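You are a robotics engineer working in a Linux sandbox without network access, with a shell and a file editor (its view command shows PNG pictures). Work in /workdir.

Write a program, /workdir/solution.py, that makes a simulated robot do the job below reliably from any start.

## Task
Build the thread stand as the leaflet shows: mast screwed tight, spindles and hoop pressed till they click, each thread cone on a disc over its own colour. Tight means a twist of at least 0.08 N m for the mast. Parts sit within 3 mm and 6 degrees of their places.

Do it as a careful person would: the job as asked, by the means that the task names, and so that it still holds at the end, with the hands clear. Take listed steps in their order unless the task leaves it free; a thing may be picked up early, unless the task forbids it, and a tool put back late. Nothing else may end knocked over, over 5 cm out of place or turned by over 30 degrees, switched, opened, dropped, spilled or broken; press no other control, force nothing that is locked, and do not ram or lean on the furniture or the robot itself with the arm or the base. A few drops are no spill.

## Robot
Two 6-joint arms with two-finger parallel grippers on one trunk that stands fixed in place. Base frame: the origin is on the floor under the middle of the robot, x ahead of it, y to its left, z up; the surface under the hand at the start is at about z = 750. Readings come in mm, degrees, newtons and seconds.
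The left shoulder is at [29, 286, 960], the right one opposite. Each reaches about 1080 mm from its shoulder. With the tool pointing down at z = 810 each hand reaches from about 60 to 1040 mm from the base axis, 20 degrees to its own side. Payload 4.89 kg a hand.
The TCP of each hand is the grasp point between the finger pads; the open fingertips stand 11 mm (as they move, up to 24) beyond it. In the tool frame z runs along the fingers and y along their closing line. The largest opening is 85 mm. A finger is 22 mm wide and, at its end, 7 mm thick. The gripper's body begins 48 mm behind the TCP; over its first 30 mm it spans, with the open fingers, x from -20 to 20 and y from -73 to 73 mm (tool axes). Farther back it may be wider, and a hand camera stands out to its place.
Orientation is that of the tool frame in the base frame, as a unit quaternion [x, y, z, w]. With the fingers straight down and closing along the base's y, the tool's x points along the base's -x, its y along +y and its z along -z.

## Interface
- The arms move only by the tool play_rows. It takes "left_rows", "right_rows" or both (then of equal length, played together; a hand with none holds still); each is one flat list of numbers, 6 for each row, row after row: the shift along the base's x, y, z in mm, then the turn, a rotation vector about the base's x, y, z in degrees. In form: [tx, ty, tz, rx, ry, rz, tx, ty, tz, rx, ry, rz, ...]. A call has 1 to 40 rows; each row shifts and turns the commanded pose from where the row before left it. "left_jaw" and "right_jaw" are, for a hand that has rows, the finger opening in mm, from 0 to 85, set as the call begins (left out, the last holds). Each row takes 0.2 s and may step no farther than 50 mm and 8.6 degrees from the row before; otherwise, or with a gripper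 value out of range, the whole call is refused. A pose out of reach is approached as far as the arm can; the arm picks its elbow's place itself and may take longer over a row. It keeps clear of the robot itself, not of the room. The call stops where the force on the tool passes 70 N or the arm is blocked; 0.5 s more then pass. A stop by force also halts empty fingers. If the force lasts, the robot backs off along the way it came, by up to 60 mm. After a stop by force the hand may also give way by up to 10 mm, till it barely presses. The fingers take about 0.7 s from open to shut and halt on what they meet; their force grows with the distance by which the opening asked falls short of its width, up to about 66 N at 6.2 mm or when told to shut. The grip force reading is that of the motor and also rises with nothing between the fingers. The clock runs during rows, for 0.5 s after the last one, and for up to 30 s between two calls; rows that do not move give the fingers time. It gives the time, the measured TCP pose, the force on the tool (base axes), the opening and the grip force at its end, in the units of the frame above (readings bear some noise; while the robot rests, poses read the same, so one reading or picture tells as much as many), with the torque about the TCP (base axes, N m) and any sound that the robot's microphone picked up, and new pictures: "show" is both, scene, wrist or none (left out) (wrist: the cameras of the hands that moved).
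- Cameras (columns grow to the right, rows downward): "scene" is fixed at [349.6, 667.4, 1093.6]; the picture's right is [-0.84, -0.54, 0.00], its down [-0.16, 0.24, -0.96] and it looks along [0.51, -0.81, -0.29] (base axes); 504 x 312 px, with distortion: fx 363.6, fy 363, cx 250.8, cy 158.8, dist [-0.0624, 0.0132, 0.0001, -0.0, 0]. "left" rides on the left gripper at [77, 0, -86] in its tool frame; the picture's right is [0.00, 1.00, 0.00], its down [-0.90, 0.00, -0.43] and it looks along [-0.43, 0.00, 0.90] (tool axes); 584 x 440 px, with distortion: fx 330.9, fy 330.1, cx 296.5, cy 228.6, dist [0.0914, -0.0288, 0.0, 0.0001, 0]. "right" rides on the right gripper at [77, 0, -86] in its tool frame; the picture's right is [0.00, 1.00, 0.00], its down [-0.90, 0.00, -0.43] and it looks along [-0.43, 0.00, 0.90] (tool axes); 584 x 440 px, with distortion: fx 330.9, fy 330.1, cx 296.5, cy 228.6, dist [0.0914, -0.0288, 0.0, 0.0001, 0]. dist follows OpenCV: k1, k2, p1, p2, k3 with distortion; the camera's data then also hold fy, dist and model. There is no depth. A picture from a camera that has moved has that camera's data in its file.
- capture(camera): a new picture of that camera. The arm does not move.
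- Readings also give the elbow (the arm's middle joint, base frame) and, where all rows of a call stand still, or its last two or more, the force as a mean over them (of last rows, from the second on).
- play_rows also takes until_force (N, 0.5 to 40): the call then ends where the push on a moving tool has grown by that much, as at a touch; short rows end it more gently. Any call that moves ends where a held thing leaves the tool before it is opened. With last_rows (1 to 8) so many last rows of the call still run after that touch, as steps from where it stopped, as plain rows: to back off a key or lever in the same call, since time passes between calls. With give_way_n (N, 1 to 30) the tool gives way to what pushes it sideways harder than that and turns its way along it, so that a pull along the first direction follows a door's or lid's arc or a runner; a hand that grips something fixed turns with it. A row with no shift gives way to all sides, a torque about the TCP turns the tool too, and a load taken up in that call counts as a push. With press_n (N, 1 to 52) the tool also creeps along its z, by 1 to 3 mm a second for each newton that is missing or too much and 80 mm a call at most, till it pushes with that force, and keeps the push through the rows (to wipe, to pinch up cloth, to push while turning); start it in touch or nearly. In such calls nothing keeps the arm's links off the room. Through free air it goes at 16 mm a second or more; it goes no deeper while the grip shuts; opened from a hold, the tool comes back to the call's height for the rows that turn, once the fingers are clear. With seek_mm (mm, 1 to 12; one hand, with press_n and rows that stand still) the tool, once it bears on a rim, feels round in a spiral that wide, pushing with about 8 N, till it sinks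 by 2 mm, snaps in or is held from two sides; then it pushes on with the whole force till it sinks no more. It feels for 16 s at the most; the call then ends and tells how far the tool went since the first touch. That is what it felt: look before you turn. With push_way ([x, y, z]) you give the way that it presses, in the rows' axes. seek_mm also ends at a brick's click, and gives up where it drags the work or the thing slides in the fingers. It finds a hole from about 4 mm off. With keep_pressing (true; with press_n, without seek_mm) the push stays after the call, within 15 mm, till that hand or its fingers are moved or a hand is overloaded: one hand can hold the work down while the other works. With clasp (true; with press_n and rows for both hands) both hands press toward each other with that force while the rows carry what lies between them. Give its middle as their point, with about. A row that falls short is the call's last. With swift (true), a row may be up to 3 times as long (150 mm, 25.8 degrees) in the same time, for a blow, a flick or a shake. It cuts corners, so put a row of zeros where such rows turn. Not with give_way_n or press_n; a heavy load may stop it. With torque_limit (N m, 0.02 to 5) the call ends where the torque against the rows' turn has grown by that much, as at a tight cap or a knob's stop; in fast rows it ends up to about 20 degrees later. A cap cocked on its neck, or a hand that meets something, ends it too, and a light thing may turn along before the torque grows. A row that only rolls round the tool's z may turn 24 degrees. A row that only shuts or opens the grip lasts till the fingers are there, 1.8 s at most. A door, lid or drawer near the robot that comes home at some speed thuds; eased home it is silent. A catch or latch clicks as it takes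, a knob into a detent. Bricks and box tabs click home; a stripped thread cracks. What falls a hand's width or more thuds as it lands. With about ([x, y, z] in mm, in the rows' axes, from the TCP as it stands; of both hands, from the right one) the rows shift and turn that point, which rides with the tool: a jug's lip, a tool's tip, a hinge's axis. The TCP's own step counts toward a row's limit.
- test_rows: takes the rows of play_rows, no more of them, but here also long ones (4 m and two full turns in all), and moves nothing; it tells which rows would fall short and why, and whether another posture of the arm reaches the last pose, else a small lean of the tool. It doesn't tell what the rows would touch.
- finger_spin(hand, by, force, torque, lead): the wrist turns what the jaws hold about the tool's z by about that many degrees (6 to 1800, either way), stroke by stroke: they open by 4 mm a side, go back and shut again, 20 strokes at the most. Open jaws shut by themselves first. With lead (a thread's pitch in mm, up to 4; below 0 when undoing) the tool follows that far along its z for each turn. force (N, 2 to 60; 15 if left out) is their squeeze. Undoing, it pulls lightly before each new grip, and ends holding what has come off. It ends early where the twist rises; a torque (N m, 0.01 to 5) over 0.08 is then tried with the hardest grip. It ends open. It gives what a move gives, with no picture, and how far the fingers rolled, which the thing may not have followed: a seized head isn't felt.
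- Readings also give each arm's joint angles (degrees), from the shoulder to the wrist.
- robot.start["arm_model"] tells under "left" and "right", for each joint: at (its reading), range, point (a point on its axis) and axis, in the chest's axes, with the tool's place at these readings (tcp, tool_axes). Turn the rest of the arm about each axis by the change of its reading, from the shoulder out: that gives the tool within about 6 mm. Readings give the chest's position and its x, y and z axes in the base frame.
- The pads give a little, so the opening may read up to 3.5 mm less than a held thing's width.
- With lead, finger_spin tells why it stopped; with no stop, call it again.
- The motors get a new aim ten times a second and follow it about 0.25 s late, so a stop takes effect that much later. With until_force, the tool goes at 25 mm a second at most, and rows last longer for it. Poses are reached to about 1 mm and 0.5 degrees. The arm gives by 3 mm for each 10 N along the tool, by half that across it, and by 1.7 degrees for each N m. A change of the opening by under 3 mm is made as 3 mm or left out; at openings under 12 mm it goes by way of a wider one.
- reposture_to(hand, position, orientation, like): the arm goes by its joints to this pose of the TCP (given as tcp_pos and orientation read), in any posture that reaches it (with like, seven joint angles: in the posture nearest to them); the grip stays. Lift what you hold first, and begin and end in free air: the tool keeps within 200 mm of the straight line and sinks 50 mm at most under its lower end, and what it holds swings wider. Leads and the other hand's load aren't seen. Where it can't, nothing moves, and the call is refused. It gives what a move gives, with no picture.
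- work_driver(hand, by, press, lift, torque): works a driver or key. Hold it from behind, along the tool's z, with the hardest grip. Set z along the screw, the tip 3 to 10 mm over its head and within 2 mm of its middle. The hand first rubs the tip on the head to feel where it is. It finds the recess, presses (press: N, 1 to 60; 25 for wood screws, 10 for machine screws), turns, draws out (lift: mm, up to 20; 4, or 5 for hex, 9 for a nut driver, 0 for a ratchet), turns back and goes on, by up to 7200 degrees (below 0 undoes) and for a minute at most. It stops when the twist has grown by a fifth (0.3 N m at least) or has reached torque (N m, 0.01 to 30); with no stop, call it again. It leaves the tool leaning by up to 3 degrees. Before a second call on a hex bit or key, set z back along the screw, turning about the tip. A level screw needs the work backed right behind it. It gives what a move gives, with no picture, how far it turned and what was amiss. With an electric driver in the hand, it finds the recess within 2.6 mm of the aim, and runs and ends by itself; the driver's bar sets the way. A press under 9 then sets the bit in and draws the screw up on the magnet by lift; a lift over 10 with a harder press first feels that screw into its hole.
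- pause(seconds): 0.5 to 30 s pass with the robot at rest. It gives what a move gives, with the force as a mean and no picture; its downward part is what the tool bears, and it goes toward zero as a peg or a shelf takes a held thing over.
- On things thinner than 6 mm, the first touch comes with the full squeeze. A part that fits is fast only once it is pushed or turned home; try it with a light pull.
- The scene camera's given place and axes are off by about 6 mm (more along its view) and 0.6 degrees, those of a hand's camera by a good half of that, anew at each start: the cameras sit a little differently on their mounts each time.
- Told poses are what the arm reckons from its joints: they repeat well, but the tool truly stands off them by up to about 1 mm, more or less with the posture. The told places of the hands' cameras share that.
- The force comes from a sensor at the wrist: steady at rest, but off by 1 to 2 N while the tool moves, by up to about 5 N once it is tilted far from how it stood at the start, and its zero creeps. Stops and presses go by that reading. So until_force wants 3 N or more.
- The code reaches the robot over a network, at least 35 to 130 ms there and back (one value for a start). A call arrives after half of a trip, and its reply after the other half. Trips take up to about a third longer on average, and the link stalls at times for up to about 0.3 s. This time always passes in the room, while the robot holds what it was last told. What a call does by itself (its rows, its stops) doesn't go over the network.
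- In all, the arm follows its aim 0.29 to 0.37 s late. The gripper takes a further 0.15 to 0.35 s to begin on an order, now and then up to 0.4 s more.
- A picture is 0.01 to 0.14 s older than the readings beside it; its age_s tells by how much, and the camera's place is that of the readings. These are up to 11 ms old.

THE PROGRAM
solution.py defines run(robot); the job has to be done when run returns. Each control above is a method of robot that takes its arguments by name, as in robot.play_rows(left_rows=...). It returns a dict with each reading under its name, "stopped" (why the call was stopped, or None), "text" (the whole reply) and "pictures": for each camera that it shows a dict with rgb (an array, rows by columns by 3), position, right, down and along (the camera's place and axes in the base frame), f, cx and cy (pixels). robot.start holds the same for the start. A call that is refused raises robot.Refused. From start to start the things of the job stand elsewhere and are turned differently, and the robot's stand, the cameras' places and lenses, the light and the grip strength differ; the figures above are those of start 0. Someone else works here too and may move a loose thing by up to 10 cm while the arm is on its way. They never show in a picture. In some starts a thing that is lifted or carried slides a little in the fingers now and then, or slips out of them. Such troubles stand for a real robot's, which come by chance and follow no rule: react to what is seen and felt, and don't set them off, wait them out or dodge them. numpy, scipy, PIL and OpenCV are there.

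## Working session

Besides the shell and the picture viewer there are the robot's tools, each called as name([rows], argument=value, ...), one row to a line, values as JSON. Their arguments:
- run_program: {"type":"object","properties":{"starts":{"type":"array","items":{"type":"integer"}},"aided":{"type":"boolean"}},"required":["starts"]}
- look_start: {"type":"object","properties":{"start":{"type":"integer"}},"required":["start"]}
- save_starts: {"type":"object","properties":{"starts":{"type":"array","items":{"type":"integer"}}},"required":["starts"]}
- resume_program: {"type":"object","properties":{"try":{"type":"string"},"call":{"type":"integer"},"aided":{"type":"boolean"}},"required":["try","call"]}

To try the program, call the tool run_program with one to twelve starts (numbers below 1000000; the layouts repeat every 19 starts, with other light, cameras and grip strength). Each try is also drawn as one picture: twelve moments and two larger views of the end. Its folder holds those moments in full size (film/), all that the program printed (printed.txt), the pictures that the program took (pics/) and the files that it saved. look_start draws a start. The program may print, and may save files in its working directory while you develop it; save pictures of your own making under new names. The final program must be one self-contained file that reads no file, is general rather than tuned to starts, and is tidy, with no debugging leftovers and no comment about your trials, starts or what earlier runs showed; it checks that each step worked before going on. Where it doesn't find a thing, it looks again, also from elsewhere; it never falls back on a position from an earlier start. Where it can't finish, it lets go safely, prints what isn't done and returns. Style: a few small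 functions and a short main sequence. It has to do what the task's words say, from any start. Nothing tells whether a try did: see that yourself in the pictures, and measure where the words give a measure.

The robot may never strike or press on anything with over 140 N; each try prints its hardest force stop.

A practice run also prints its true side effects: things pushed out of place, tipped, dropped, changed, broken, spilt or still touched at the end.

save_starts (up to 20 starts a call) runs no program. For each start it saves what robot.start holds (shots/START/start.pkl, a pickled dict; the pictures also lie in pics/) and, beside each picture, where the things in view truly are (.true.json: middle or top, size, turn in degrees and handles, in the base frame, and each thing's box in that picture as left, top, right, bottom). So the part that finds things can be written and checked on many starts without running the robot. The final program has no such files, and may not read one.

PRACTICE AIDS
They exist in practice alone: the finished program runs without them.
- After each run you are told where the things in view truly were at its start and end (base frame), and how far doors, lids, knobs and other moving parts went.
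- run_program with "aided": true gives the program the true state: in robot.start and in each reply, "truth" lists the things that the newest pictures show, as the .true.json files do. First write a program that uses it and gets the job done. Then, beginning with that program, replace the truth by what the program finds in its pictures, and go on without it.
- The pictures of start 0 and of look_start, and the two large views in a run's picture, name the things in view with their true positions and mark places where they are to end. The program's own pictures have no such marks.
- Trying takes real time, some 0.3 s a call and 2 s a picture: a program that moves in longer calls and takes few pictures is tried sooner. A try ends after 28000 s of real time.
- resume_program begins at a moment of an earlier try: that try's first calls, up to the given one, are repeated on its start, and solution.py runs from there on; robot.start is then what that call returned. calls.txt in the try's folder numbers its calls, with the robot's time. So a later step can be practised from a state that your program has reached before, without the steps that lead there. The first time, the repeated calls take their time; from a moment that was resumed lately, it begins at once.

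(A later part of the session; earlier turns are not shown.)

View /workdir/tmp/a.png

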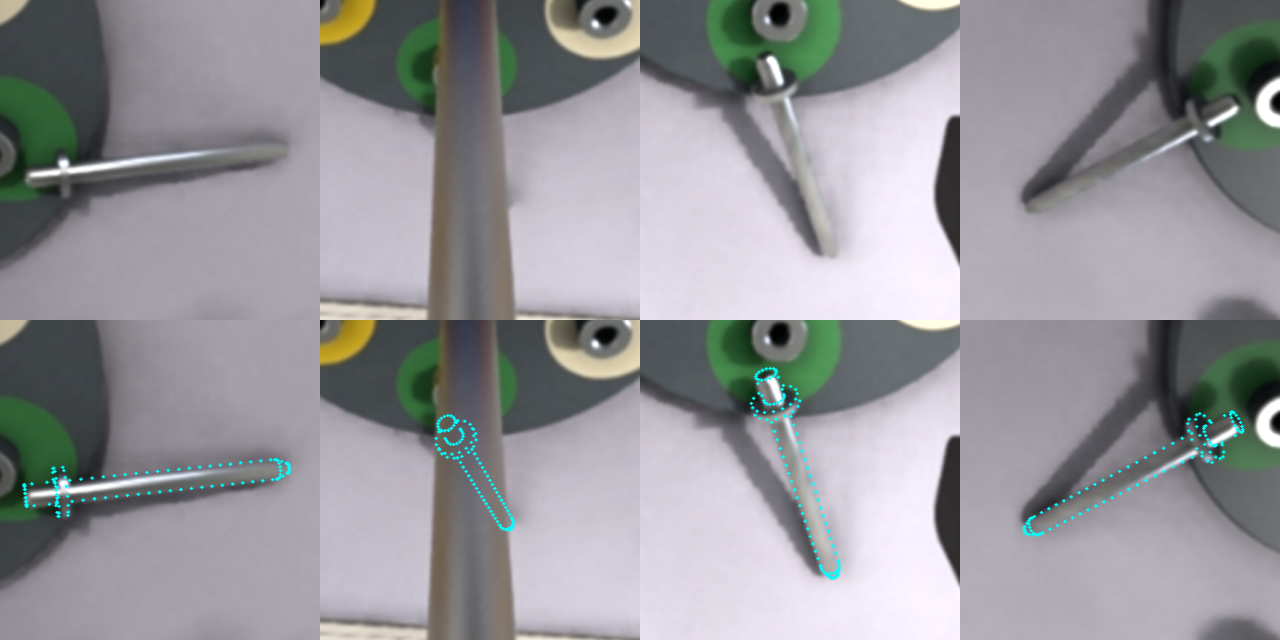

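```bash
cd /workdir; dev/v '036_start178' 'place: None' 0 9 3 330;  grep -E 'PRINT|^settle_rod.*err\[ ?-?[0-9]\.[0-9] +-?[0-9]\.[0-9] ' runs/036_start178/log.txt | sed 's/  */ /g' | cut -c1-140 | head -24
```

```text
 #638 t2076 r rows=3 [721.1 129.9 784.6] h54 l48 F [0.6 -0.6 1.7] w 0.0 35.0 
 #639 t2078 r rows=6 jaw=0.0 [721.1 130.0 784.7] h54 l48 F [0.5 -0.3 1.6] w 0.0 35.7 
 #640 t2080 r uf=12 rows=9 [742.2 130.8 786.8] h54 l48 F [1.7 -0.3 1.9] w 0.0 36.0 ["row 7: touch; the commanded pose now lies on the row's line, as far along as the tool got"]
 #641 t2082 r rows=6 jaw=0.0 [742.1 130.8 788.0] h54 l48 F [1.9 -0.4 1.8] w 0.0 35.0 
 #642 t2084 r rows=4 [705.5 158.1 828.1] h54 l48 F [0.8 -0.8 1.7] w 0.0 36.1 
PRINT Trouble: the spindle had to be slid out.
 #643 t2086 r rows=6 jaw=16.0 [705.6 158.1 828.1] h54 l48 F [0.8 -0.7 1.7] w 16.0 0.0 
 #644 t2088 r rows=6 [663.3 188.6 874.7] h54 l48 F [1.6 -0.3 1.4] w 16.0 0.1 
 #645 t2090 r rows=29 [663.9 188.5 918.8] h54 l48 F [1.3 -0.7 1.7] w 16.0 0.0 ['right hand out of reach, approached as far as the arm can: row 2 (row 2: the arm would meet the other arm; short by 24.0 mm and 0.0 degrees)']
PRINT Trouble: the right hand did not get to its place: None.
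 #646 t2092 r rows=6 jaw=32.0 [663.9 188.5 918.8] h54 l48 F [1.4 -0.6 1.7] w 32.0 0.0 
 #647 t2093 r rows=6 [663.9 188.5 918.9] h54 l48 F [1.2 -0.5 1.7] w 32.0 0.0 ['right hand out of reach, approached as far as the arm can: row 1 (row 1: the arm would meet the other arm; short by 18.0 mm and 0.0 degrees)']
PRINT Trouble: the right hand did not get to its place: None.
PRINT Trouble: the spindle slipped out of the fingers.
settle_rod spindle[767.4 -19.2 772.8] l93 h-0 err[-0.4 -0.5 -0.8] m0.35[0.02, -0.12, 0.51] axis[-0.21, 0.98, -0.05] (7.6s)
PRINT Trouble: the spindle had to be slid out.
settle_rod spindle[780.5 -12.8 773.1] l93 h0 err[ 0.4 2.2 -0.5] m0.38[0.15, -0.02, 0.45] axis[-0.34, 0.94, -0.05] (7.0s)
PRINT Trouble: the spindle had to be slid out.
PRINT Trouble: the spindle is not where it was.
settle_rod spindle[752.4 13.9 773.7] l94 h0 err[-0.0 0.1 -0.9] m0.44[0.16, 0.01, 0.47] axis[-0.17, 0.98, -0.07] (6.9s)
PRINT Trouble: the spindle had to be slid out.
PRINT Trouble: the spindle is not where it was.
settle_rod spindle[766.5 36.5 773.8] l95 h0 err[ 1.3 0.2 -1.5] m0.41[0.11, -0.18, 0.47] axis[-0.06, 0.99, -0.08] (7.6s)
PRINT Trouble: the spindle had to be slid out.
PRINT Trouble: the fingers did not get hold of the spindle.
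PRINT Trouble: the fingers did not get hold of the spindle.
PRINT Trouble: the spindle had to be slid out.
PRINT Trouble: the right hand did not get to its place: None.
PRINT Trouble: the right hand did not get to its place: None.
PRINT Trouble: the right hand did not get to its place: None.
PRINT Trouble: the right hand did not get to its place: None.
PRINT Trouble: the right hand did not get to its place: None.
PRINT Trouble: the right hand did not get to its place: None.
PRINT Trouble: the right hand did not get to its place: None.
PRINT Trouble: the right hand did not get to its place: None.
PRINT Trouble: the right hand did not get to its place: None.
PRINT Not mounted: spindle, disc, disc, disc, disc, disc, disc, cone, cone, cone, cone, cone, cone, hoop.
```

```bash
cd /workdir; for r in 171 174 177; do echo == $r; grep -E 'INJECT cone|PRINT|^plan cone|^ +cone' runs/036_start$r/log.txt | sed 's/  */ /g' | awk '/INJECT cone/{f=1} f' | cut -c1-120 | head -17; done
```

```text
== 171
INJECT cone 11 18
PRINT Trouble: the cone slipped out of the fingers.
 cone2[804.7 200.9 758.0] l0 h0 err[-0.3 0.9 0.5] m0.75
 cone1[824.2 132.2 758.0] l0 h0 err[0.2 1.2 0.5] m0.75
 cone3[876.6 201.2 758.0] l0 h0 err[-0.4 1.2 0.5] m0.70
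 cone5[876.8 133.3 758.0] l0 h0 err[-0.2 1.3 0.5] m0.69 (2.2s)
plan cone1[824.2 132.2 758.0] l0 h0 err[0.2 1.2 0.5] -> left held [ 0.0 -0.0 63.2] t0 
plan cone2[804.7 200.9 758.0] l0 h0 err[-0.3 0.9 0.5] -> left held [ 7.2 -0.0 62.7] t8 
plan cone3[876.6 201.2 758.0] l0 h0 err[-0.4 1.2 0.5] -> left held [ 7.2 0.0 62.7] t8 
plan cone4[805.2 268.7 758.0] l0 h0 err[0.2 0.7 0.5] -> left held [ 7.2 0.0 62.7] t8 
INJECT cone 17 25
PRINT Trouble: the cone slipped out of the fingers.
PRINT Trouble: there is no cone to be had.
PRINT Trouble: there is no cone to be had.
PRINT Trouble: there is no cone to be had.
PRINT Trouble: there is no cone to be had.
PRINT Not mounted: cone, cone, hoop.
== 174
INJECT cone 10 14
PRINT Trouble: the cone slipped out of the fingers.
 cone0[999.1 -96.3 770.8] l79 h-6 err[-2.1 -0.8 9.2] m0.46 (103.1s)
plan cone0[999.1 -96.3 770.8] l79 h-6 err[-2.1 -0.8 9.2] -> right held [18.0 0.0 15.3] t90 side 
PRINT Trouble: the fingers did not get hold of the cone.
 cone0[1015.6 -164.7 770.8] l95 h66 err[-0.2 0.0 0.1] m0.54 (105.9s)
plan cone0[1015.6 -164.7 770.8] l95 h66 err[-0.2 0.0 0.1] -> right held [-18.0 0.0 19.6] t90 side 
INJECT cone 9 17
PRINT Trouble: the cone slipped out of the fingers.
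PRINT Trouble: the right hand met something.
 cone0[ 869.9 -650.2 776.8] l92 h-37 err[ -12.2 -766.3 -16.4] m0.44 (87.3s)
plan cone0[ 869.9 -650.2 776.8] l92 h-37 err[ -12.2 -766.3 -16.4] -> right held [-18.0 0.0 11.2] t90 side 
PRINT Trouble: the cone is not where it was.
 cone0[ 870.2 -650.0 778.6] l94 h-36 err[ -12.3 -765.9 -16.0] m0.45 (97.7s)
plan cone0[ 870.2 -650.0 778.6] l94 h-36 err[ -12.3 -765.9 -16.0] -> right held [-18.0 0.0 11.2] t90 side 
PRINT Trouble: the cone is not where it was.
PRINT Trouble: there is no cone to be had.
== 177
INJECT cone 7 20
PRINT Trouble: the cone slipped out of the fingers.
 cone4[790.5 363.6 758.0] l0 h0 err[ 1.5 -1.4 0.5] m0.71
 cone5[877.8 229.0 758.0] l0 h-0 err[-0.2 -3.0 0.5] m0.70
 cone3[878.8 297.2 758.0] l0 h0 err[ 0.8 -2.8 0.5] m0.69
 cone2[782.1 207.4 776.9] l101 h-10 err[-0.7 -2.1 -0.4] m0.55 (5.4s)
plan cone2[782.1 207.4 776.9] l101 h-10 err[-0.7 -2.1 -0.4] -> left held [18.0 -0.0 11.2] t90 side 
INJECT cone 6 32
PRINT Trouble: the cone slipped out of the fingers.
PRINT Trouble: there is no cone to be had.
 cone4[788.9 363.0 758.0] l0 h0 err[-0.1 -2.0 0.5] m0.71 (1.9s)
PRINT Trouble: there is no cone to be had.
PRINT Trouble: there is no cone to be had.
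 cone4[787.9 363.0 758.0] l0 h0 err[-1.1 -2.0 0.5] m0.73 (2.0s)
PRINT Trouble: there is no cone to be had.
PRINT Not mounted: cone, cone, cone, cone, hoop.
```

```bash
cd /workdir; dev/v '036_start178' 'not where it was' 0 4 0 150; dev/v '036_start178' 'not where it was' 1 4 0 150; dev/v '036_start178' 'did not get hold' 0 8 0 150;  dev/v '036_start178' 'did not get hold' 1 8 0 150; for k in 0 1 2; do dev/v '036_start178' 'slid out' $k 7 0 130 | grep -v plan; done
```

```text
recheck spindle[735.0 139.7 788.6] l103 h-1 err[0.2 26.9 6.1] d[1.2 3.1] m0.28 
 #257 t933 l uf=5 rows=20 [748.6 108.9 795.5] h-72 l29 F [1.6 0.7 -1.8] w 24.4 0.0 
#258 is_seen False spindle[734.0 139.6 788.6] l103 h-1 err[-0.8 26.8 6.1] m0.15 [0.03, 0.09, 0.12]
PRINT Trouble: the spindle is not where it was.
recheck spindle[776.1 39.2 759.7] l20 h0 err[-15.1 -32.0 -9.2] d[2.9 2.2] m0.29 
 #354 t1238 l uf=5 rows=20 [756.6 57.8 842.7] h21 l22 F [0.1 0.8 -1.1] w 23.6 0.0 
#355 is_seen False spindle[777.1 40.1 759.7] l20 h0 err[-14.0 -31.1 -9.2] m0.12 [0.23, 0.0, 0.17]
PRINT Trouble: the spindle is not where it was.
 #534 t1718 r rows=23 [499.5 -420.4 1079.5] h0 l0 F [0.2 0.0 0.7] w 23.6 0.1 
 #535 t1724 l rows=24 jaw=23.8 [930.6 138.6 917.0] h6 l16 F [0.6 -0.2 0.5] w 24.0 0.0 
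#536 recheck spindle[952.4 140.1 762.0] l0 h0 err[178.4 53.1 -4.0] d[-0.3 -0.2] m0.25 
 #537 t1729 l uf=5 rows=20 [948.3 139.1 849.4] h6 l16 F [0.3 -0.9 0.4] w 24.0 0.1 
#538 recheck spindle[951.4 139.8 762.0] l0 h0 err[177.4 52.8 -4.0] d[-1.0 -0.3] m0.22 
 #539 t1732 l rows=6 jaw=0.0 [948.3 139.0 849.4] h6 l16 F [0.4 -0.8 0.5] w 0.0 35.9 
PRINT Trouble: the fingers did not get hold of the spindle.
plan spindle[757.8 157.6 773.8] l91 h-0 err[2.2 13.6 2.1] -> left held [-40.6 0.0 0.8] t118 side (0.5s)
 #585 t1864 l rows=25 jaw=23.8 [758.9 153.0 855.3] h90 l27 F [0.0 0.7 -0.2] w 23.2 0.2 
#586 recheck spindle[756.0 158.0 773.8] l91 h-0 err[0.4 14.0 2.1] d[-1.8 0.4] m0.61 
 #587 t1869 l uf=5 rows=20 [756.1 122.8 793.9] h90 l27 F [0.1 0.9 -0.3] w 23.2 0.1 
#588 recheck spindle[755.8 156.8 773.8] l91 h-0 err[0.2 12.8 2.1] d[-0.3 -1.2] m0.47 
 #589 t1872 l rows=6 jaw=0.0 [756.4 123.4 797.8] h90 l27 F [0.1 2.0 7.5] w 0.0 33.5 
PRINT Trouble: the fingers did not get hold of the spindle.
 #144 t563 r rows=24 jaw=15.8 [785.8 -50.9 876.6] h-71 l40 F [-0.5 0.3 -0.4] w 16.0 0.1 
 #145 t570 r uf=4 rows=31 [761.5 14.8 789.4] h-70 l40 F [-1.1 0.8 0.7] w 16.0 0.1 ["row 30: touch; the commanded pose now lies on 
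 #146 t571 r rows=3 [761.5 14.7 791.0] h-70 l40 F [-1.2 0.8 -0.2] w 16.0 0.1 
 #147 t574 r rows=6 jaw=0.0 [760.1 14.1 790.9] h-71 l40 F [-7.6 -2.0 1.0] w 8.4 43.8 
 #148 t575 r uf=12 rows=7 [768.5 16.8 790.0] h-70 l40 F [-1.8 1.0 -0.3] w 8.0 43.2 ["row 5: touch; the commanded pose now lies on 
 #149 t578 r rows=6 jaw=15.8 [768.5 16.5 791.0] h-70 l40 F [-0.9 1.0 0.0] w 15.6 0.0 
 #150 t579 r rows=4 [781.1 -20.2 836.6] h-70 l40 F [-0.8 0.7 0.1] w 15.6 0.1 
PRINT Trouble: the spindle had to be slid out.
 #200 t761 r rows=24 jaw=0.0 [807.0 -108.8 876.5] h-70 l40 F [-1.0 0.3 0.5] w 0.0 33.3 
 #201 t768 r uf=4 rows=31 [782.5 -45.5 788.9] h-70 l40 F [0.0 1.0 1.8] w 0.0 33.8 ["row 30: touch; the commanded pose now lies on 
 #202 t769 r rows=3 [782.8 -45.7 790.5] h-70 l40 F [-0.6 0.3 0.6] w 0.0 34.0 
 #203 t771 r rows=6 jaw=0.0 [782.8 -45.7 790.4] h-70 l40 F [-0.6 0.0 0.6] w 0.0 33.8 
 #204 t775 r uf=12 rows=16 [767.5 4.7 792.5] h-70 l40 F [-0.1 -0.3 2.5] w 0.0 34.2 ["row 16: touch; the commanded pose now lies on
 #205 t777 r rows=6 jaw=0.0 [767.7 4.3 792.4] h-70 l40 F [0.2 -0.2 2.4] w 0.0 34.1 
 #206 t778 r rows=4 [779.9 -32.2 837.9] h-70 l40 F [-0.9 0.8 0.3] w 0.0 34.2 
PRINT Trouble: the spindle had to be slid out.
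 #305 t1099 r rows=23 jaw=0.0 [808.2 -71.0 874.8] h32 l40 F [-1.4 0.9 0.3] w 0.0 34.5 
 #306 t1106 r uf=4 rows=31 [770.2 -10.8 784.9] h32 l40 F [-2.6 0.6 2.6] w 0.0 34.8 
 #307 t1107 r rows=3 [769.9 -10.7 786.0] h32 l40 F [-1.0 0.7 -0.4] w 0.0 34.8 
 #308 t1109 r rows=6 jaw=0.0 [769.9 -10.7 786.0] h32 l40 F [-0.8 0.9 -0.2] w 0.0 34.4 
 #309 t1112 r uf=12 rows=11 [767.8 9.5 786.3] h32 l40 F [-1.4 1.2 -0.5] w 0.0 34.6 ["row 8: touch; the commanded pose now lies on 
 #310 t1114 r rows=6 jaw=0.0 [767.1 8.5 785.2] h32 l40 F [-0.7 1.0 0.2] w 0.0 34.2 
 #311 t1115 r rows=4 [787.6 -23.6 831.8] h32 l40 F [-1.0 0.6 0.0] w 0.0 35.0 
PRINT Trouble: the spindle had to be slid out.
```

```bash
cd /workdir; cat > tmp/s3.py <<'E'
import glob,re,numpy as np,sys
rows=[]
for f in sorted(glob.glob('/workdir/runs/0[23]*/log.txt')):
    for l in open(f):
        m=re.match(r'settle_rod spindle\[ *(\S+) +(\S+) +(\S+?)\] l(\d+) h\S+ err\[ *(\S+) +(\S+) +(\S+?)\] m(\S+?)\[(\S+), (\S+), (\S+?)\]',l)
        if m: v=[float(x) for x in m.groups()]; rows.append((f.split('/')[3][:3]+'_'+f.split('start')[1].split('/')[0],v))
V=np.array([r[1] for r in rows]); e=np.linalg.norm(V[:,4:7],axis=1); np.set_printoptions(precision=2,suppress=True,linewidth=150)
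print(len(V),(e<7).sum(),((e>=7)&(e<35)).sum())
old=(V[:,7]>.34)&(V[:,7]+V[:,10]/2>.475); s=V[:,7]+V[:,10]/2+(V[:,8]+V[:,9])/4; ok=np.abs(V[:,3]-90)<28
for n,k in (('true',e<7),('near',(e>=7)&(e<35)),('far',e>=35)):
    print(n,k.sum(),'old',(old&k).sum(),[(t,int(((s>t)&k&ok).sum())) for t in (.35,.4,.45,.5,.55,.6)])
for i in np.flatnonzero((e>=35)&(s>.45)&ok): print(rows[i][0],V[i,:4].round(),V[i,7:],round(s[i],2),old[i])
print('true low'); 
for i in np.flatnonzero((e<35)&(s<.55))[:14]: print(rows[i][0],V[i,:4].round(),round(e[i]),V[i,7:],round(s[i],2),old[i])
E
python3 tmp/s3.py
```

```text
929 49 34
true 49 old 32 [(0.35, 46), (0.4, 42), (0.45, 40), (0.5, 32), (0.55, 28), (0.6, 26)]
near 34 old 5 [(0.35, 23), (0.4, 20), (0.45, 17), (0.5, 15), (0.55, 6), (0.6, 2)]
far 846 old 53 [(0.35, 184), (0.4, 121), (0.45, 89), (0.5, 67), (0.55, 57), (0.6, 53)]
022_107 [ 599. -251.  761.   90.] [0.21 0.04 0.33 0.3 ] 0.45 False
022_107 [ 556. -121.  760.   93.] [ 0.43  0.25 -0.01  0.44] 0.71 True
022_113 [724. -94. 758.  88.] [ 0.24 -0.02  0.47  0.35] 0.53 False
022_113 [722. -99. 769.  99.] [ 0.26 -0.02  0.55  0.3 ] 0.54 False
022_113 [ 878. -508.  800.   93.] [ 0.25 -0.12  0.2   0.38] 0.46 False
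022_113 [672. -44. 760.  93.] [ 0.53  0.3  -0.03  0.58] 0.89 True
022_113 [ 726. -102.  770.   98.] [0.25 0.   0.29 0.31] 0.48 False
022_113 [723. -99. 765.  94.] [ 0.25 -0.04  0.44  0.31] 0.5 False
022_113 [ 880. -508.  798.   92.] [ 0.25 -0.16  0.22  0.41] 0.47 False
022_113 [724. -99. 760.  88.] [ 0.23 -0.02  0.36  0.33] 0.48 False
022_113 [ 720. -204.  758.   85.] [0.23 0.08 0.42 0.3 ] 0.5 False
022_113 [ 726. -102.  768.   97.] [0.24 0.   0.22 0.33] 0.46 False
022_113 [723. -99. 761.  90.] [ 0.25 -0.05  0.42  0.34] 0.51 False
022_113 [613. -72. 758.  89.] [ 0.26  0.28 -0.    0.3 ] 0.48 False
022_113 [616. -75. 769.  98.] [ 0.25  0.22 -0.03  0.32] 0.46 False
022_113 [ 721. -196.  759.   89.] [0.23 0.02 0.5  0.24] 0.48 False
022_113 [ 721. -101.  772.  101.] [ 0.26 -0.03  0.5   0.3 ] 0.53 False
022_113 [725. -92. 761.  90.] [0.26 0.02 0.49 0.34] 0.56 False
022_113 [612. -74. 772. 101.] [ 0.25  0.26 -0.13  0.38] 0.47 False
022_113 [ 878. -508.  799.   93.] [ 0.25 -0.14  0.2   0.42] 0.48 False
022_113 [974. 244. 762.  64.] [ 0.28  0.5  -0.15  0.17] 0.45 False
022_113 [ 723. -201.  759.   91.] [0.22 0.06 0.42 0.27] 0.48 False
022_113 [615. -73. 765.  93.] [ 0.27  0.28 -0.06  0.31] 0.48 False
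022_113 [ 720. -101.  781.  107.] [ 0.24 -0.02  0.43  0.23] 0.46 False
022_113 [ 607. -213.  768.   95.] [0.24 0.29 0.04 0.34] 0.49 False
022_97 [ 761. -744.  790.   93.] [ 0.29  0.37 -0.1   0.19] 0.45 False
022_97 [584. 263. 762.  92.] [ 0.24  0.32 -0.05  0.29] 0.45 False
022_97 [ 623. -158.  778.  104.] [0.55 0.24 0.17 0.61] 0.96 True
022_97 [ 778. -658.  800.   94.] [ 0.25 -0.07  0.13  0.45] 0.49 False
027_1020 [636. -93. 776.  94.] [0.46 0.26 0.11 0.59] 0.85 True
027_1020 [ 587. -358.  760.   91.] [ 0.34  0.48 -0.13  0.32] 0.59 False
027_1020 [ 694. -221.  759.   88.] [0.23 0.1  0.35 0.25] 0.47 False
027_1020 [ 586. -355.  760.   89.] [ 0.34  0.44 -0.02  0.31] 0.6 False
027_1020 [ 587. -355.  759.   91.] [ 0.34  0.42 -0.02  0.28] 0.58 False
027_1020 [685. 263. 762.  91.] [ 0.26  0.31 -0.09  0.28] 0.46 False
028_1020 [636. -93. 775.  94.] [0.48 0.27 0.09 0.56] 0.85 True
028_1020 [636. -93. 775.  94.] [0.5  0.28 0.06 0.61] 0.89 True
028_1020 [636. -93. 775.  94.] [0.52 0.3  0.06 0.61] 0.91 True
028_1020 [636. -93. 775.  94.] [0.5  0.29 0.07 0.6 ] 0.89 True
028_1020 [634. -88. 775.  94.] [0.51 0.3  0.22 0.58] 0.93 True
028_1020 [634. -88. 775.  93.] [0.52 0.3  0.25 0.58] 0.95 True
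028_1020 [634. -88. 775.  94.] [0.49 0.25 0.24 0.56] 0.89 True
028_1020 [634. -88. 775.  93.] [0.5  0.25 0.29 0.6 ] 0.94 True
029_1020 [636. -93. 776.  94.] [0.48 0.25 0.13 0.61] 0.88 True
029_1020 [636. -93. 776.  94.] [0.5  0.26 0.12 0.62] 0.9 True
029_1020 [636. -93. 775.  94.] [0.51 0.28 0.08 0.6 ] 0.9 True
029_1020 [636. -93. 776.  94.] [0.51 0.28 0.1  0.62] 0.92 True
029_1020 [636. -93. 776.  94.] [0.49 0.25 0.09 0.64] 0.9 True
029_1020 [636. -93. 775.  94.] [0.5  0.27 0.13 0.63] 0.91 True
029_1020 [636. -93. 775.  94.] [0.52 0.3  0.11 0.6 ] 0.92 True
029_1020 [636. -93. 775.  94.] [0.51 0.31 0.06 0.59] 0.9 True
030_1020 [636. -93. 775.  94.] [0.49 0.27 0.05 0.58] 0.86 True
030_1020 [633. -80. 775.  94.] [0.5  0.26 0.2  0.58] 0.9 True
030_1020 [634. -79. 775.  94.] [0.5  0.29 0.18 0.59] 0.91 True
030_1020 [634. -79. 775.  94.] [0.48 0.23 0.2  0.6 ] 0.89 True
030_1020 [634. -79. 775.  94.] [0.5  0.26 0.23 0.58] 0.91 True
030_1020 [634. -79. 775.  94.] [0.48 0.24 0.2  0.6 ] 0.89 True
030_1020 [634. -79. 775.  94.] [0.5  0.27 0.21 0.61] 0.92 True
030_1020 [634. -79. 776.  95.] [0.49 0.26 0.18 0.59] 0.89 True
032_1020 [636. -93. 776.  94.] [0.49 0.29 0.03 0.59] 0.86 True
032_1020 [651. -90. 775.  94.] [0.45 0.22 0.19 0.55] 0.83 True
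032_1020 [651. -92. 774.  94.] [ 0.36  0.13 -0.01  0.47] 0.62 True
032_1020 [650. -91. 774.  94.] [ 0.39  0.17 -0.12  0.5 ] 0.65 True
032_1020 [638. -74. 774.  94.] [0.38 0.09 0.01 0.47] 0.64 True
032_1020 [638. -75. 774.  93.] [0.4  0.11 0.1  0.46] 0.68 True
032_1020 [642. -80. 774.  94.] [0.39 0.13 0.01 0.51] 0.68 True
033_1020 [636. -93. 776.  94.] [0.48 0.26 0.1  0.61] 0.87 True
033_1020 [649. -88. 775.  94.] [0.47 0.21 0.22 0.56] 0.86 True
033_1020 [669. -16. 774.  94.] [0.46 0.12 0.02 0.6 ] 0.8 True
033_1020 [683.   0. 775.  94.] [0.47 0.19 0.14 0.58] 0.84 True
033_1020 [668. -23. 774.  94.] [0.44 0.08 0.05 0.57] 0.76 True
033_1020 [668. -22. 775.  94.] [0.54 0.26 0.04 0.67] 0.95 True
033_1020 [668. -21. 775.  94.] [0.54 0.26 0.06 0.66] 0.95 True
034_1020 [636. -93. 775.  94.] [0.5  0.29 0.07 0.58] 0.88 True
034_1020 [648. -88. 776.  94.] [0.48 0.22 0.26 0.49] 0.84 True
034_1020 [648. -87. 775.  94.] [0.48 0.26 0.1  0.49] 0.82 True
034_1020 [648. -87. 776.  94.] [0.48 0.26 0.1  0.52] 0.83 True
034_1020 [648. -88. 775.  94.] [0.5  0.28 0.29 0.5 ] 0.89 True
034_1020 [648. -88. 776.  94.] [0.48 0.25 0.13 0.51] 0.83 True
034_1020 [648. -88. 776.  94.] [0.48 0.25 0.11 0.5 ] 0.82 True
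034_1020 [648. -88. 776.  94.] [0.48 0.25 0.13 0.5 ] 0.82 True
035_153 [588.   4. 768.  90.] [ 0.45  0.16 -0.02  0.51] 0.74 True
035_153 [588.   3. 769.  90.] [ 0.43  0.13 -0.02  0.53] 0.72 True
035_164 [ 484. -218.  767.   94.] [ 0.31  0.34 -0.04  0.28] 0.52 False
035_164 [ 484. -220.  765.   93.] [ 0.31  0.33 -0.01  0.31] 0.54 False
035_164 [ 778. -545.  812.  111.] [0.3  0.22 0.03 0.2 ] 0.46 False
035_164 [566. -47. 789. 103.] [0.53 0.34 0.29 0.63] 1.0 True
036_176 [ 585. -300.  768.   88.] [ 0.25  0.39 -0.07  0.35] 0.5 False
036_176 [ 581. -306.  768.   86.] [0.27 0.39 0.03 0.31] 0.53 False
true low
022_107 [720.  18. 773. 101.] 4 [0.35 0.05 0.   0.27] 0.5 True
022_107 [719.  19. 777. 104.] 3 [ 0.38  0.1  -0.03  0.3 ] 0.55 True
022_97 [807.  -1. 775. 103.] 7 [0.28 0.07 0.1  0.37] 0.51 False
022_97 [802. -13. 762.  93.] 9 [ 0.26  0.04 -0.35  0.3 ] 0.33 False
022_97 [798. -14. 778. 101.] 14 [ 0.29 -0.07  0.05  0.1 ] 0.34 False
022_97 [706.  46. 758.  68.] 34 [ 0.13 -0.25  0.09  0.2 ] 0.19 False
022_97 [808.  -8. 758.  89.] 5 [ 0.26  0.14 -0.24  0.11] 0.29 False
022_97 [803. -10. 771.  99.] 7 [0.32 0.03 0.07 0.07] 0.38 False
022_97 [804.   1. 775. 103.] 9 [0.31 0.14 0.05 0.34] 0.53 False
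022_97 [804.   1. 776. 103.] 10 [0.3  0.13 0.05 0.36] 0.52 False
022_97 [803.  -9. 766.  95.] 8 [ 0.24  0.13 -0.28  0.06] 0.23 False
022_97 [806.  -4. 759.  90.] 5 [ 0.28  0.22 -0.26  0.02] 0.28 False
022_97 [804.   2. 775. 103.] 9 [0.29 0.13 0.04 0.37] 0.52 False
022_97 [806.  -6. 755.  75.] 14 [0.23 0.14 0.   0.09] 0.31 False
```

```bash
cd /workdir; grep -E 'INJECT|PRINT|^plan disc|^ +disc|force on the tool passed' runs/036_start173/log.txt | sed 's/  */ /g' | awk '/INJECT/{f=1} f' | grep -vE '^ disc.* l0 ' | awk '/None/{n++; if(n>2) next} !/None/{n=0} 1' | cut -c1-150 | head -34; dev/v '036_start173' 'slid out' 1 7 0 150 | grep -v plan;  dev/v '036_start171' 'passed its limit' 0 3 2 200
```

```text
INJECT disc 10 19
PRINT Trouble: the disc slipped out of the fingers.
 disc[547.9 38.0 753.4] l9 h-0 err[ 1.4 -0.5 -1.7] m0.76 (3.0s)
plan disc[622.3 149.5 758.0] l0 h0 err[ 0.3 -0.5 0.0] -> left held [ 0.8 0.0 24.1] t8 
INJECT disc 7 15
PRINT Trouble: the disc slipped out of the fingers.
 disc[548.5 39.3 752.9] l9 h0 err[ 1.7 0.1 -2.2] m0.77
plan disc[616.6 23.2 750.0] l0 h-0 err[ 0.6 0.2 -1.0] -> left held [ 0.8 0.0 24.1] t8 
plan disc[622.5 81.9 758.0] l0 h0 err[ 0.5 -0.1 0.0] -> left held [ 0.8 -0.0 24.1] t8 
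plan disc[548.5 39.3 752.9] l9 h0 err[ 1.7 0.1 -2.2] -> left held [-0.0 0.0 23.2] t0 
PRINT Trouble: the disc slipped out of the fingers.
plan disc[546.8 35.8 758.0] l0 h0 err[-0.2 -1.2 2.0] -> left held [ 0.0 0.0 23.2] t0 
PRINT Trouble: the fingers did not get hold of the disc.
 disc[885.0 29.2 759.1] l56 h-4 err[182.2 74.6 -24.1] m0.55 (10.6s)
plan disc[885.0 29.2 759.1] l56 h-4 err[182.2 74.6 -24.1] -> None 
plan disc[906.9 19.4 759.1] l56 h-4 err[175.1 120.9 -24.1] -> None 
PRINT Trouble: the disc had to be slid out.
 disc[ 931.8 -145.0 766.1] l60 h-1 err[200.2 -43.9 -17.5] m0.70 (10.5s)
plan disc[ 931.8 -145.0 766.1] l60 h-1 err[200.2 -43.9 -17.5] -> None 
plan disc[ 952.4 -132.6 766.1] l60 h-1 err[220.8 -31.6 -17.5] -> None 
PRINT Trouble: the disc had to be slid out.
 disc[ 990.9 -149.6 766.6] l58 h-2 err[259.1 -48.4 -16.8] m0.71 (10.0s)
plan disc[ 990.9 -149.6 766.6] l58 h-2 err[259.1 -48.4 -16.8] -> None 
plan disc[1011.2 -136.8 766.6] l58 h-2 err[279.4 -35.6 -16.8] -> None 
PRINT Trouble: the disc had to be slid out.
 disc[1042.7 -140.9 766.3] l52 h-3 err[310.7 -39.5 -16.6] m0.75 (8.6s)
plan disc[1042.7 -140.9 766.3] l52 h-3 err[310.7 -39.5 -16.6] -> None 
plan disc[1062.3 -127.0 766.3] l52 h-3 err[330.2 -25.6 -16.6] -> None 
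PRINT Trouble: the disc had to be slid out.
 disc[1058.8 -142.2 766.2] l51 h-2 err[326.6 -41.0 -16.7] m0.74 (8.0s)
plan disc[1058.8 -142.2 766.2] l51 h-2 err[326.6 -41.0 -16.7] -> None 
plan disc[1069.3 -120.7 766.2] l51 h-2 err[337.2 -19.4 -16.7] -> None 
PRINT Trouble: the disc had to be slid out.
 disc[1063.5 -147.9 765.9] l51 h-2 err[331.3 -46.7 -16.9] m0.75 (8.2s)
 #475 t1397 r rows=24 jaw=0.0 [872.1 -145.4 883.9] h1 l16 F [-1.3 0.9 0.9] w 0.0 34.0 
 #476 t1404 r uf=4 rows=31 [902.2 -146.1 776.1] h1 l16 F [-1.4 0.8 2.5] w 0.0 33.6 ["row 30: touch; the commanded pose now lies on the row's line, as 
 #477 t1405 r rows=3 [902.3 -146.1 777.5] h1 l16 F [-1.2 0.8 1.2] w 0.0 33.9 
 #478 t1407 r rows=6 jaw=0.0 [902.3 -146.1 777.5] h1 l16 F [-1.1 0.8 1.2] w 0.0 34.1 
 #479 t1412 r uf=12 rows=20 [980.8 -144.5 778.1] h1 l16 F [-2.5 0.8 2.5] w 0.0 34.1 
 #480 t1414 r rows=6 jaw=0.0 [980.9 -144.5 778.1] h1 l16 F [-2.3 0.9 2.1] w 0.0 31.4 
 #481 t1415 r rows=4 [964.7 -144.6 835.1] h1 l16 F [-1.2 0.8 0.4] w 0.0 33.6 
PRINT Trouble: the disc had to be slid out.
 #247 t709 r rows=6 [740.8 -91.4 926.7] h-31 l0 F [-0.1 0.4 0.6] w 23.7 0.0 
 #248 t711 r rows=6 jaw=0.0 [741.6 -90.9 922.6] h-26 l0 F [0.1 0.3 0.9] w 0.0 35.2 
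 #249 t714 r uf=5 rows=14 [741.5 -91.2 896.1] h-26 l0 F [0.3 0.2 1.9] w 0.0 33.8 ["row 12: touch; the commanded pose now lies on the row's line, as far along as the tool got"]
 #250 t715 r press_n=30 rows=32 [742.8 -90.8 891.8] h-26 l1 F [-0.7 0.5 1.9] w 0.0 34.0 ['heard: snap', 'row 4: the force on the tool passed its limit at 70 N (the readings are from after the stop)']
 #251 t717 r rows=4 [741.5 -91.2 932.0] h-26 l0 F [-0.3 0.4 0.5] w 0.0 35.6 
plan disc[635.8 125.9 758.0] l0 h-0 err[0.8 -0.1 0.0] -> left held [-0.0 -0.0 23.2] t0 
```

```bash
cd /workdir; cat runs/0[23]*/log.txt | grep -E 'press_n=(30|41|52) ' | sed -E 's/.*press_n=([0-9]+).*w [0-9.]+ [0-9.]+ ?(.*)/\1 \2/' | sed -E "s/row [0-9]+/row/; s/\(the read.*//" | sort | uniq -c; cat runs/0[23]*/log.txt | grep -E 'press_n=[12][0-9]\.' | grep -c snap;  cat runs/0[23]*/log.txt | grep -E 'press_n=[12][0-9]\.' | grep -c 'limit'; dev/v '036_start173' 'disc slipped' 2 8 0 150;  dev/v '036_start173' 'disc slipped' 3 8 0 150; dev/v '036_start173' 'not get hold' 0 6 0 150
```

```text
      7 30 
      6 30 ['heard: snap', 'stopped in row (right hand): the force on the tool passed its limit at 70 N 
     74 30 ['heard: snap']
      7 41 ['heard: snap']
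97
0
 #352 t1008 l uf=12 rows=6 [620.2 151.9 796.2] h-34 l8 F [-1.2 0.8 -0.7] w 42.1 35.1 
 #353 t1010 l rows=7 [620.1 151.7 826.1] h-34 l8 F [-2.0 1.3 -0.6] w 42.1 35.5 
#354 fit_load n1 gain 0.00 d[0.3 -0.0 -1.0] sw2.0 [0.93, 0.49] disc[622.3 150.1 803.2] l2 h0 err[0.4 0.0 1.2] 
INJECT disc 7 15
 #355 t1013 l rows=7 [616.2 90.3 911.8] h-27 l8 F [-1.3 1.3 -0.7] w 42.1 34.8 
 #356 t1014 l rows=3 jaw=52.0 [614.4 59.1 911.7] h-24 l8 F [-1.0 1.3 0.2] w 51.5 0.0 ['heard: thud']
 #357 t1016 l rows=5 jaw=32.0 [614.4 59.2 911.7] h-24 l8 F [-1.2 0.9 0.2] w 31.7 0.0 
PRINT Trouble: the disc slipped out of the fingers.
 #400 t1119 l rows=18 jaw=58.0 [534.5 34.9 845.1] h1 l9 F [-1.7 0.8 -0.1] w 57.7 0.0 
#401 recheck disc[548.7 39.7 752.9] l9 h0 err[2.0 0.5 -2.2] d[0.3 0.4] m0.63 
 #402 t1124 l uf=5 rows=20 [545.3 38.7 777.4] h1 l9 F [-1.6 1.4 1.0] w 58.0 0.1 ["row 20: touch; the commanded pose now lies on the row's line, as far
#403 recheck disc[551.5 38.2 752.9] l9 h0 err[4.7 -1.0 -2.2] d[2.7 -1.5] m0.44 
 #404 t1127 l rows=6 jaw=32.0 [545.4 39.4 781.9] h1 l9 F [-3.4 5.0 9.3] w 40.8 31.7 
 #405 t1128 l uf=12 rows=6 [543.5 38.3 786.3] h1 l9 F [-1.5 1.5 0.5] w 32.0 0.1 ['row 3: the held thing left the tool']
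PRINT Trouble: the disc slipped out of the fingers.
#419 recheck disc[546.0 36.2 758.0] l0 h0 err[-1.0 -0.8 2.0] d[-0.8 0.4] m0.73 
 #420 t1169 l uf=5 rows=20 [546.3 35.9 781.9] h1 l0 F [-1.4 1.0 0.7] w 58.0 0.1 
#421 recheck disc[546.3 36.6 758.0] l0 h0 err[-0.7 -0.4 2.0] d[0.2 0.4] m0.43 
 #422 t1172 l rows=6 jaw=32.0 [546.2 35.3 785.0] h1 l1 F [-1.4 1.2 1.8] w 31.7 0.1 ['row 6: the held thing left the tool']
PRINT Trouble: the fingers did not get hold of the disc.
```

```bash
cd /workdir; dev/v '036_start174' 'right hand met something' 0 7 0 190; dev/v '036_start171' 'met something on its way' 0 5 12 150 | grep -v '^#'; dev/v '036_start172' 'did not get hold' 0 9 0 150; dev/v '036_start174' 'did not get hold' 0 6 0 150
```

```text
#452  #453 t1385 r rows=14 jaw=85.0 [522.1 -176.7 1020.4] h45 l10 F [-0.8 0.3 0.9] w 85.2 0.2 
#454 find_parts cone 0/1
 (106.1s)
 #455 t1419 r rows=15 jaw=85.0 [741.1 -7.1 1034.8] h-45 l10 F [-7.0 -8.9 27.1] w 85.6 1.8 
 #456 t1420 r rows=4 [743.4 -3.6 1060.8] h-45 l9 F [-0.3 0.2 1.1] w 85.2 0.0 ['heard: thud, thud']
PRINT Trouble: the right hand met something.
plan cone1[859.7 284.0 758.0] l0 h0 err[-0.3 1.0 0.5] -> left held [7.2 -0.0 62.7] t8 
 #410 t1074 l rows=15 jaw=49.8 [853.6 274.0 890.7] h60 l8 F [-0.3 0.4 0.2] w 50.0 0.0 
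 #412 t1077 l uf=5 rows=20 [858.4 278.7 848.3] h60 l8 F [0.0 0.0 0.8] w 50.0 0.2 ["row 14: touch; the commanded pose now lies on the row's line, as fa
PRINT Trouble: the hand met something on its way to the cone.
 #413 t1080 l rows=6 jaw=66.0 [858.4 278.7 848.3] h60 l8 F [-0.2 0.0 -0.3] w 65.9 0.1 
 #414 t1082 l rows=6 [852.6 270.1 917.7] h60 l8 F [-0.5 -0.1 -0.7] w 65.9 0.1 
 #415 t1086 l rows=20 [499.6 419.0 1079.7] h-0 l0 F [-0.3 0.5 -0.1] w 65.9 0.1 
 #416 t1090 r rows=17 jaw=85.0 [601.2 -29.8 1056.3] h-0 l3 F [-0.9 0.4 1.3] w 85.3 0.1 
 #418 t1095 r rows=17 [499.9 -420.1 1079.6] h0 l0 F [-0.4 0.9 1.2] w 85.3 0.2 
 #419 t1099 l rows=15 jaw=85.0 [795.9 357.5 1021.3] h-45 l10 F [-0.5 0.2 0.3] w 85.3 0.1 
#362 recheck cone1[623.9 226.7 773.3] l84 h-8 err[4.6 -1.5 1.1] d[1.5 -0.6] m0.43 
 #363 t955 l rows=6 jaw=23.8 [637.3 220.0 786.4] h-27 l6 F [0.8 0.8 0.3] w 34.0 37.5 
 #364 t957 l uf=12 rows=6 [636.9 220.1 799.9] h-27 l6 F [0.7 0.7 -0.3] w 34.0 37.0 
 #365 t959 l rows=7 [636.7 220.0 830.5] h-27 l6 F [0.8 0.6 -0.9] w 34.0 37.4 
 #366 t964 l rows=24 [658.2 21.0 1015.4] h-89 l45 F [0.2 -1.3 -2.2] w 34.0 37.1 
 #367 t969 r rows=17 jaw=73.8 [659.4 -98.2 1118.2] h0 l45 F [1.6 -1.0 0.1] w 74.0 0.0 
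 #368 t975 r uf=5 rows=27 [659.8 -21.1 1040.9] h1 l45 F [1.3 -1.3 0.2] w 74.0 0.0 
 #369 t977 r rows=6 jaw=23.8 [660.2 -20.9 1041.0] h1 l45 F [1.0 -4.1 0.2] w 39.6 43.3 
PRINT Trouble: the fingers did not get hold of the cone.
 #394 t1159 r uf=12 rows=6 [993.8 -112.8 800.3] h-79 l32 F [-1.0 -1.8 0.4] w 33.5 32.5 
 #395 t1161 r rows=7 [993.8 -112.9 830.4] h-79 l32 F [0.0 -1.2 0.2] w 33.5 31.9 
 #396 t1169 r rows=38 [616.4 -19.6 1020.1] h88 l45 F [-1.3 -1.1 2.5] w 33.5 32.0 
 #397 t1175 l rows=22 jaw=73.8 [618.7 98.6 1118.8] h75 l45 F [0.1 1.0 -0.7] w 74.1 0.0 
 #398 t1181 l uf=5 rows=27 [618.5 21.3 1041.3] h75 l45 F [0.6 0.8 -0.2] w 74.1 0.0 
 #399 t1183 l rows=6 jaw=23.8 [617.9 21.6 1041.2] h75 l45 F [-2.4 2.1 0.4] w 39.7 39.0 
PRINT Trouble: the fingers did not get hold of the cone.
```

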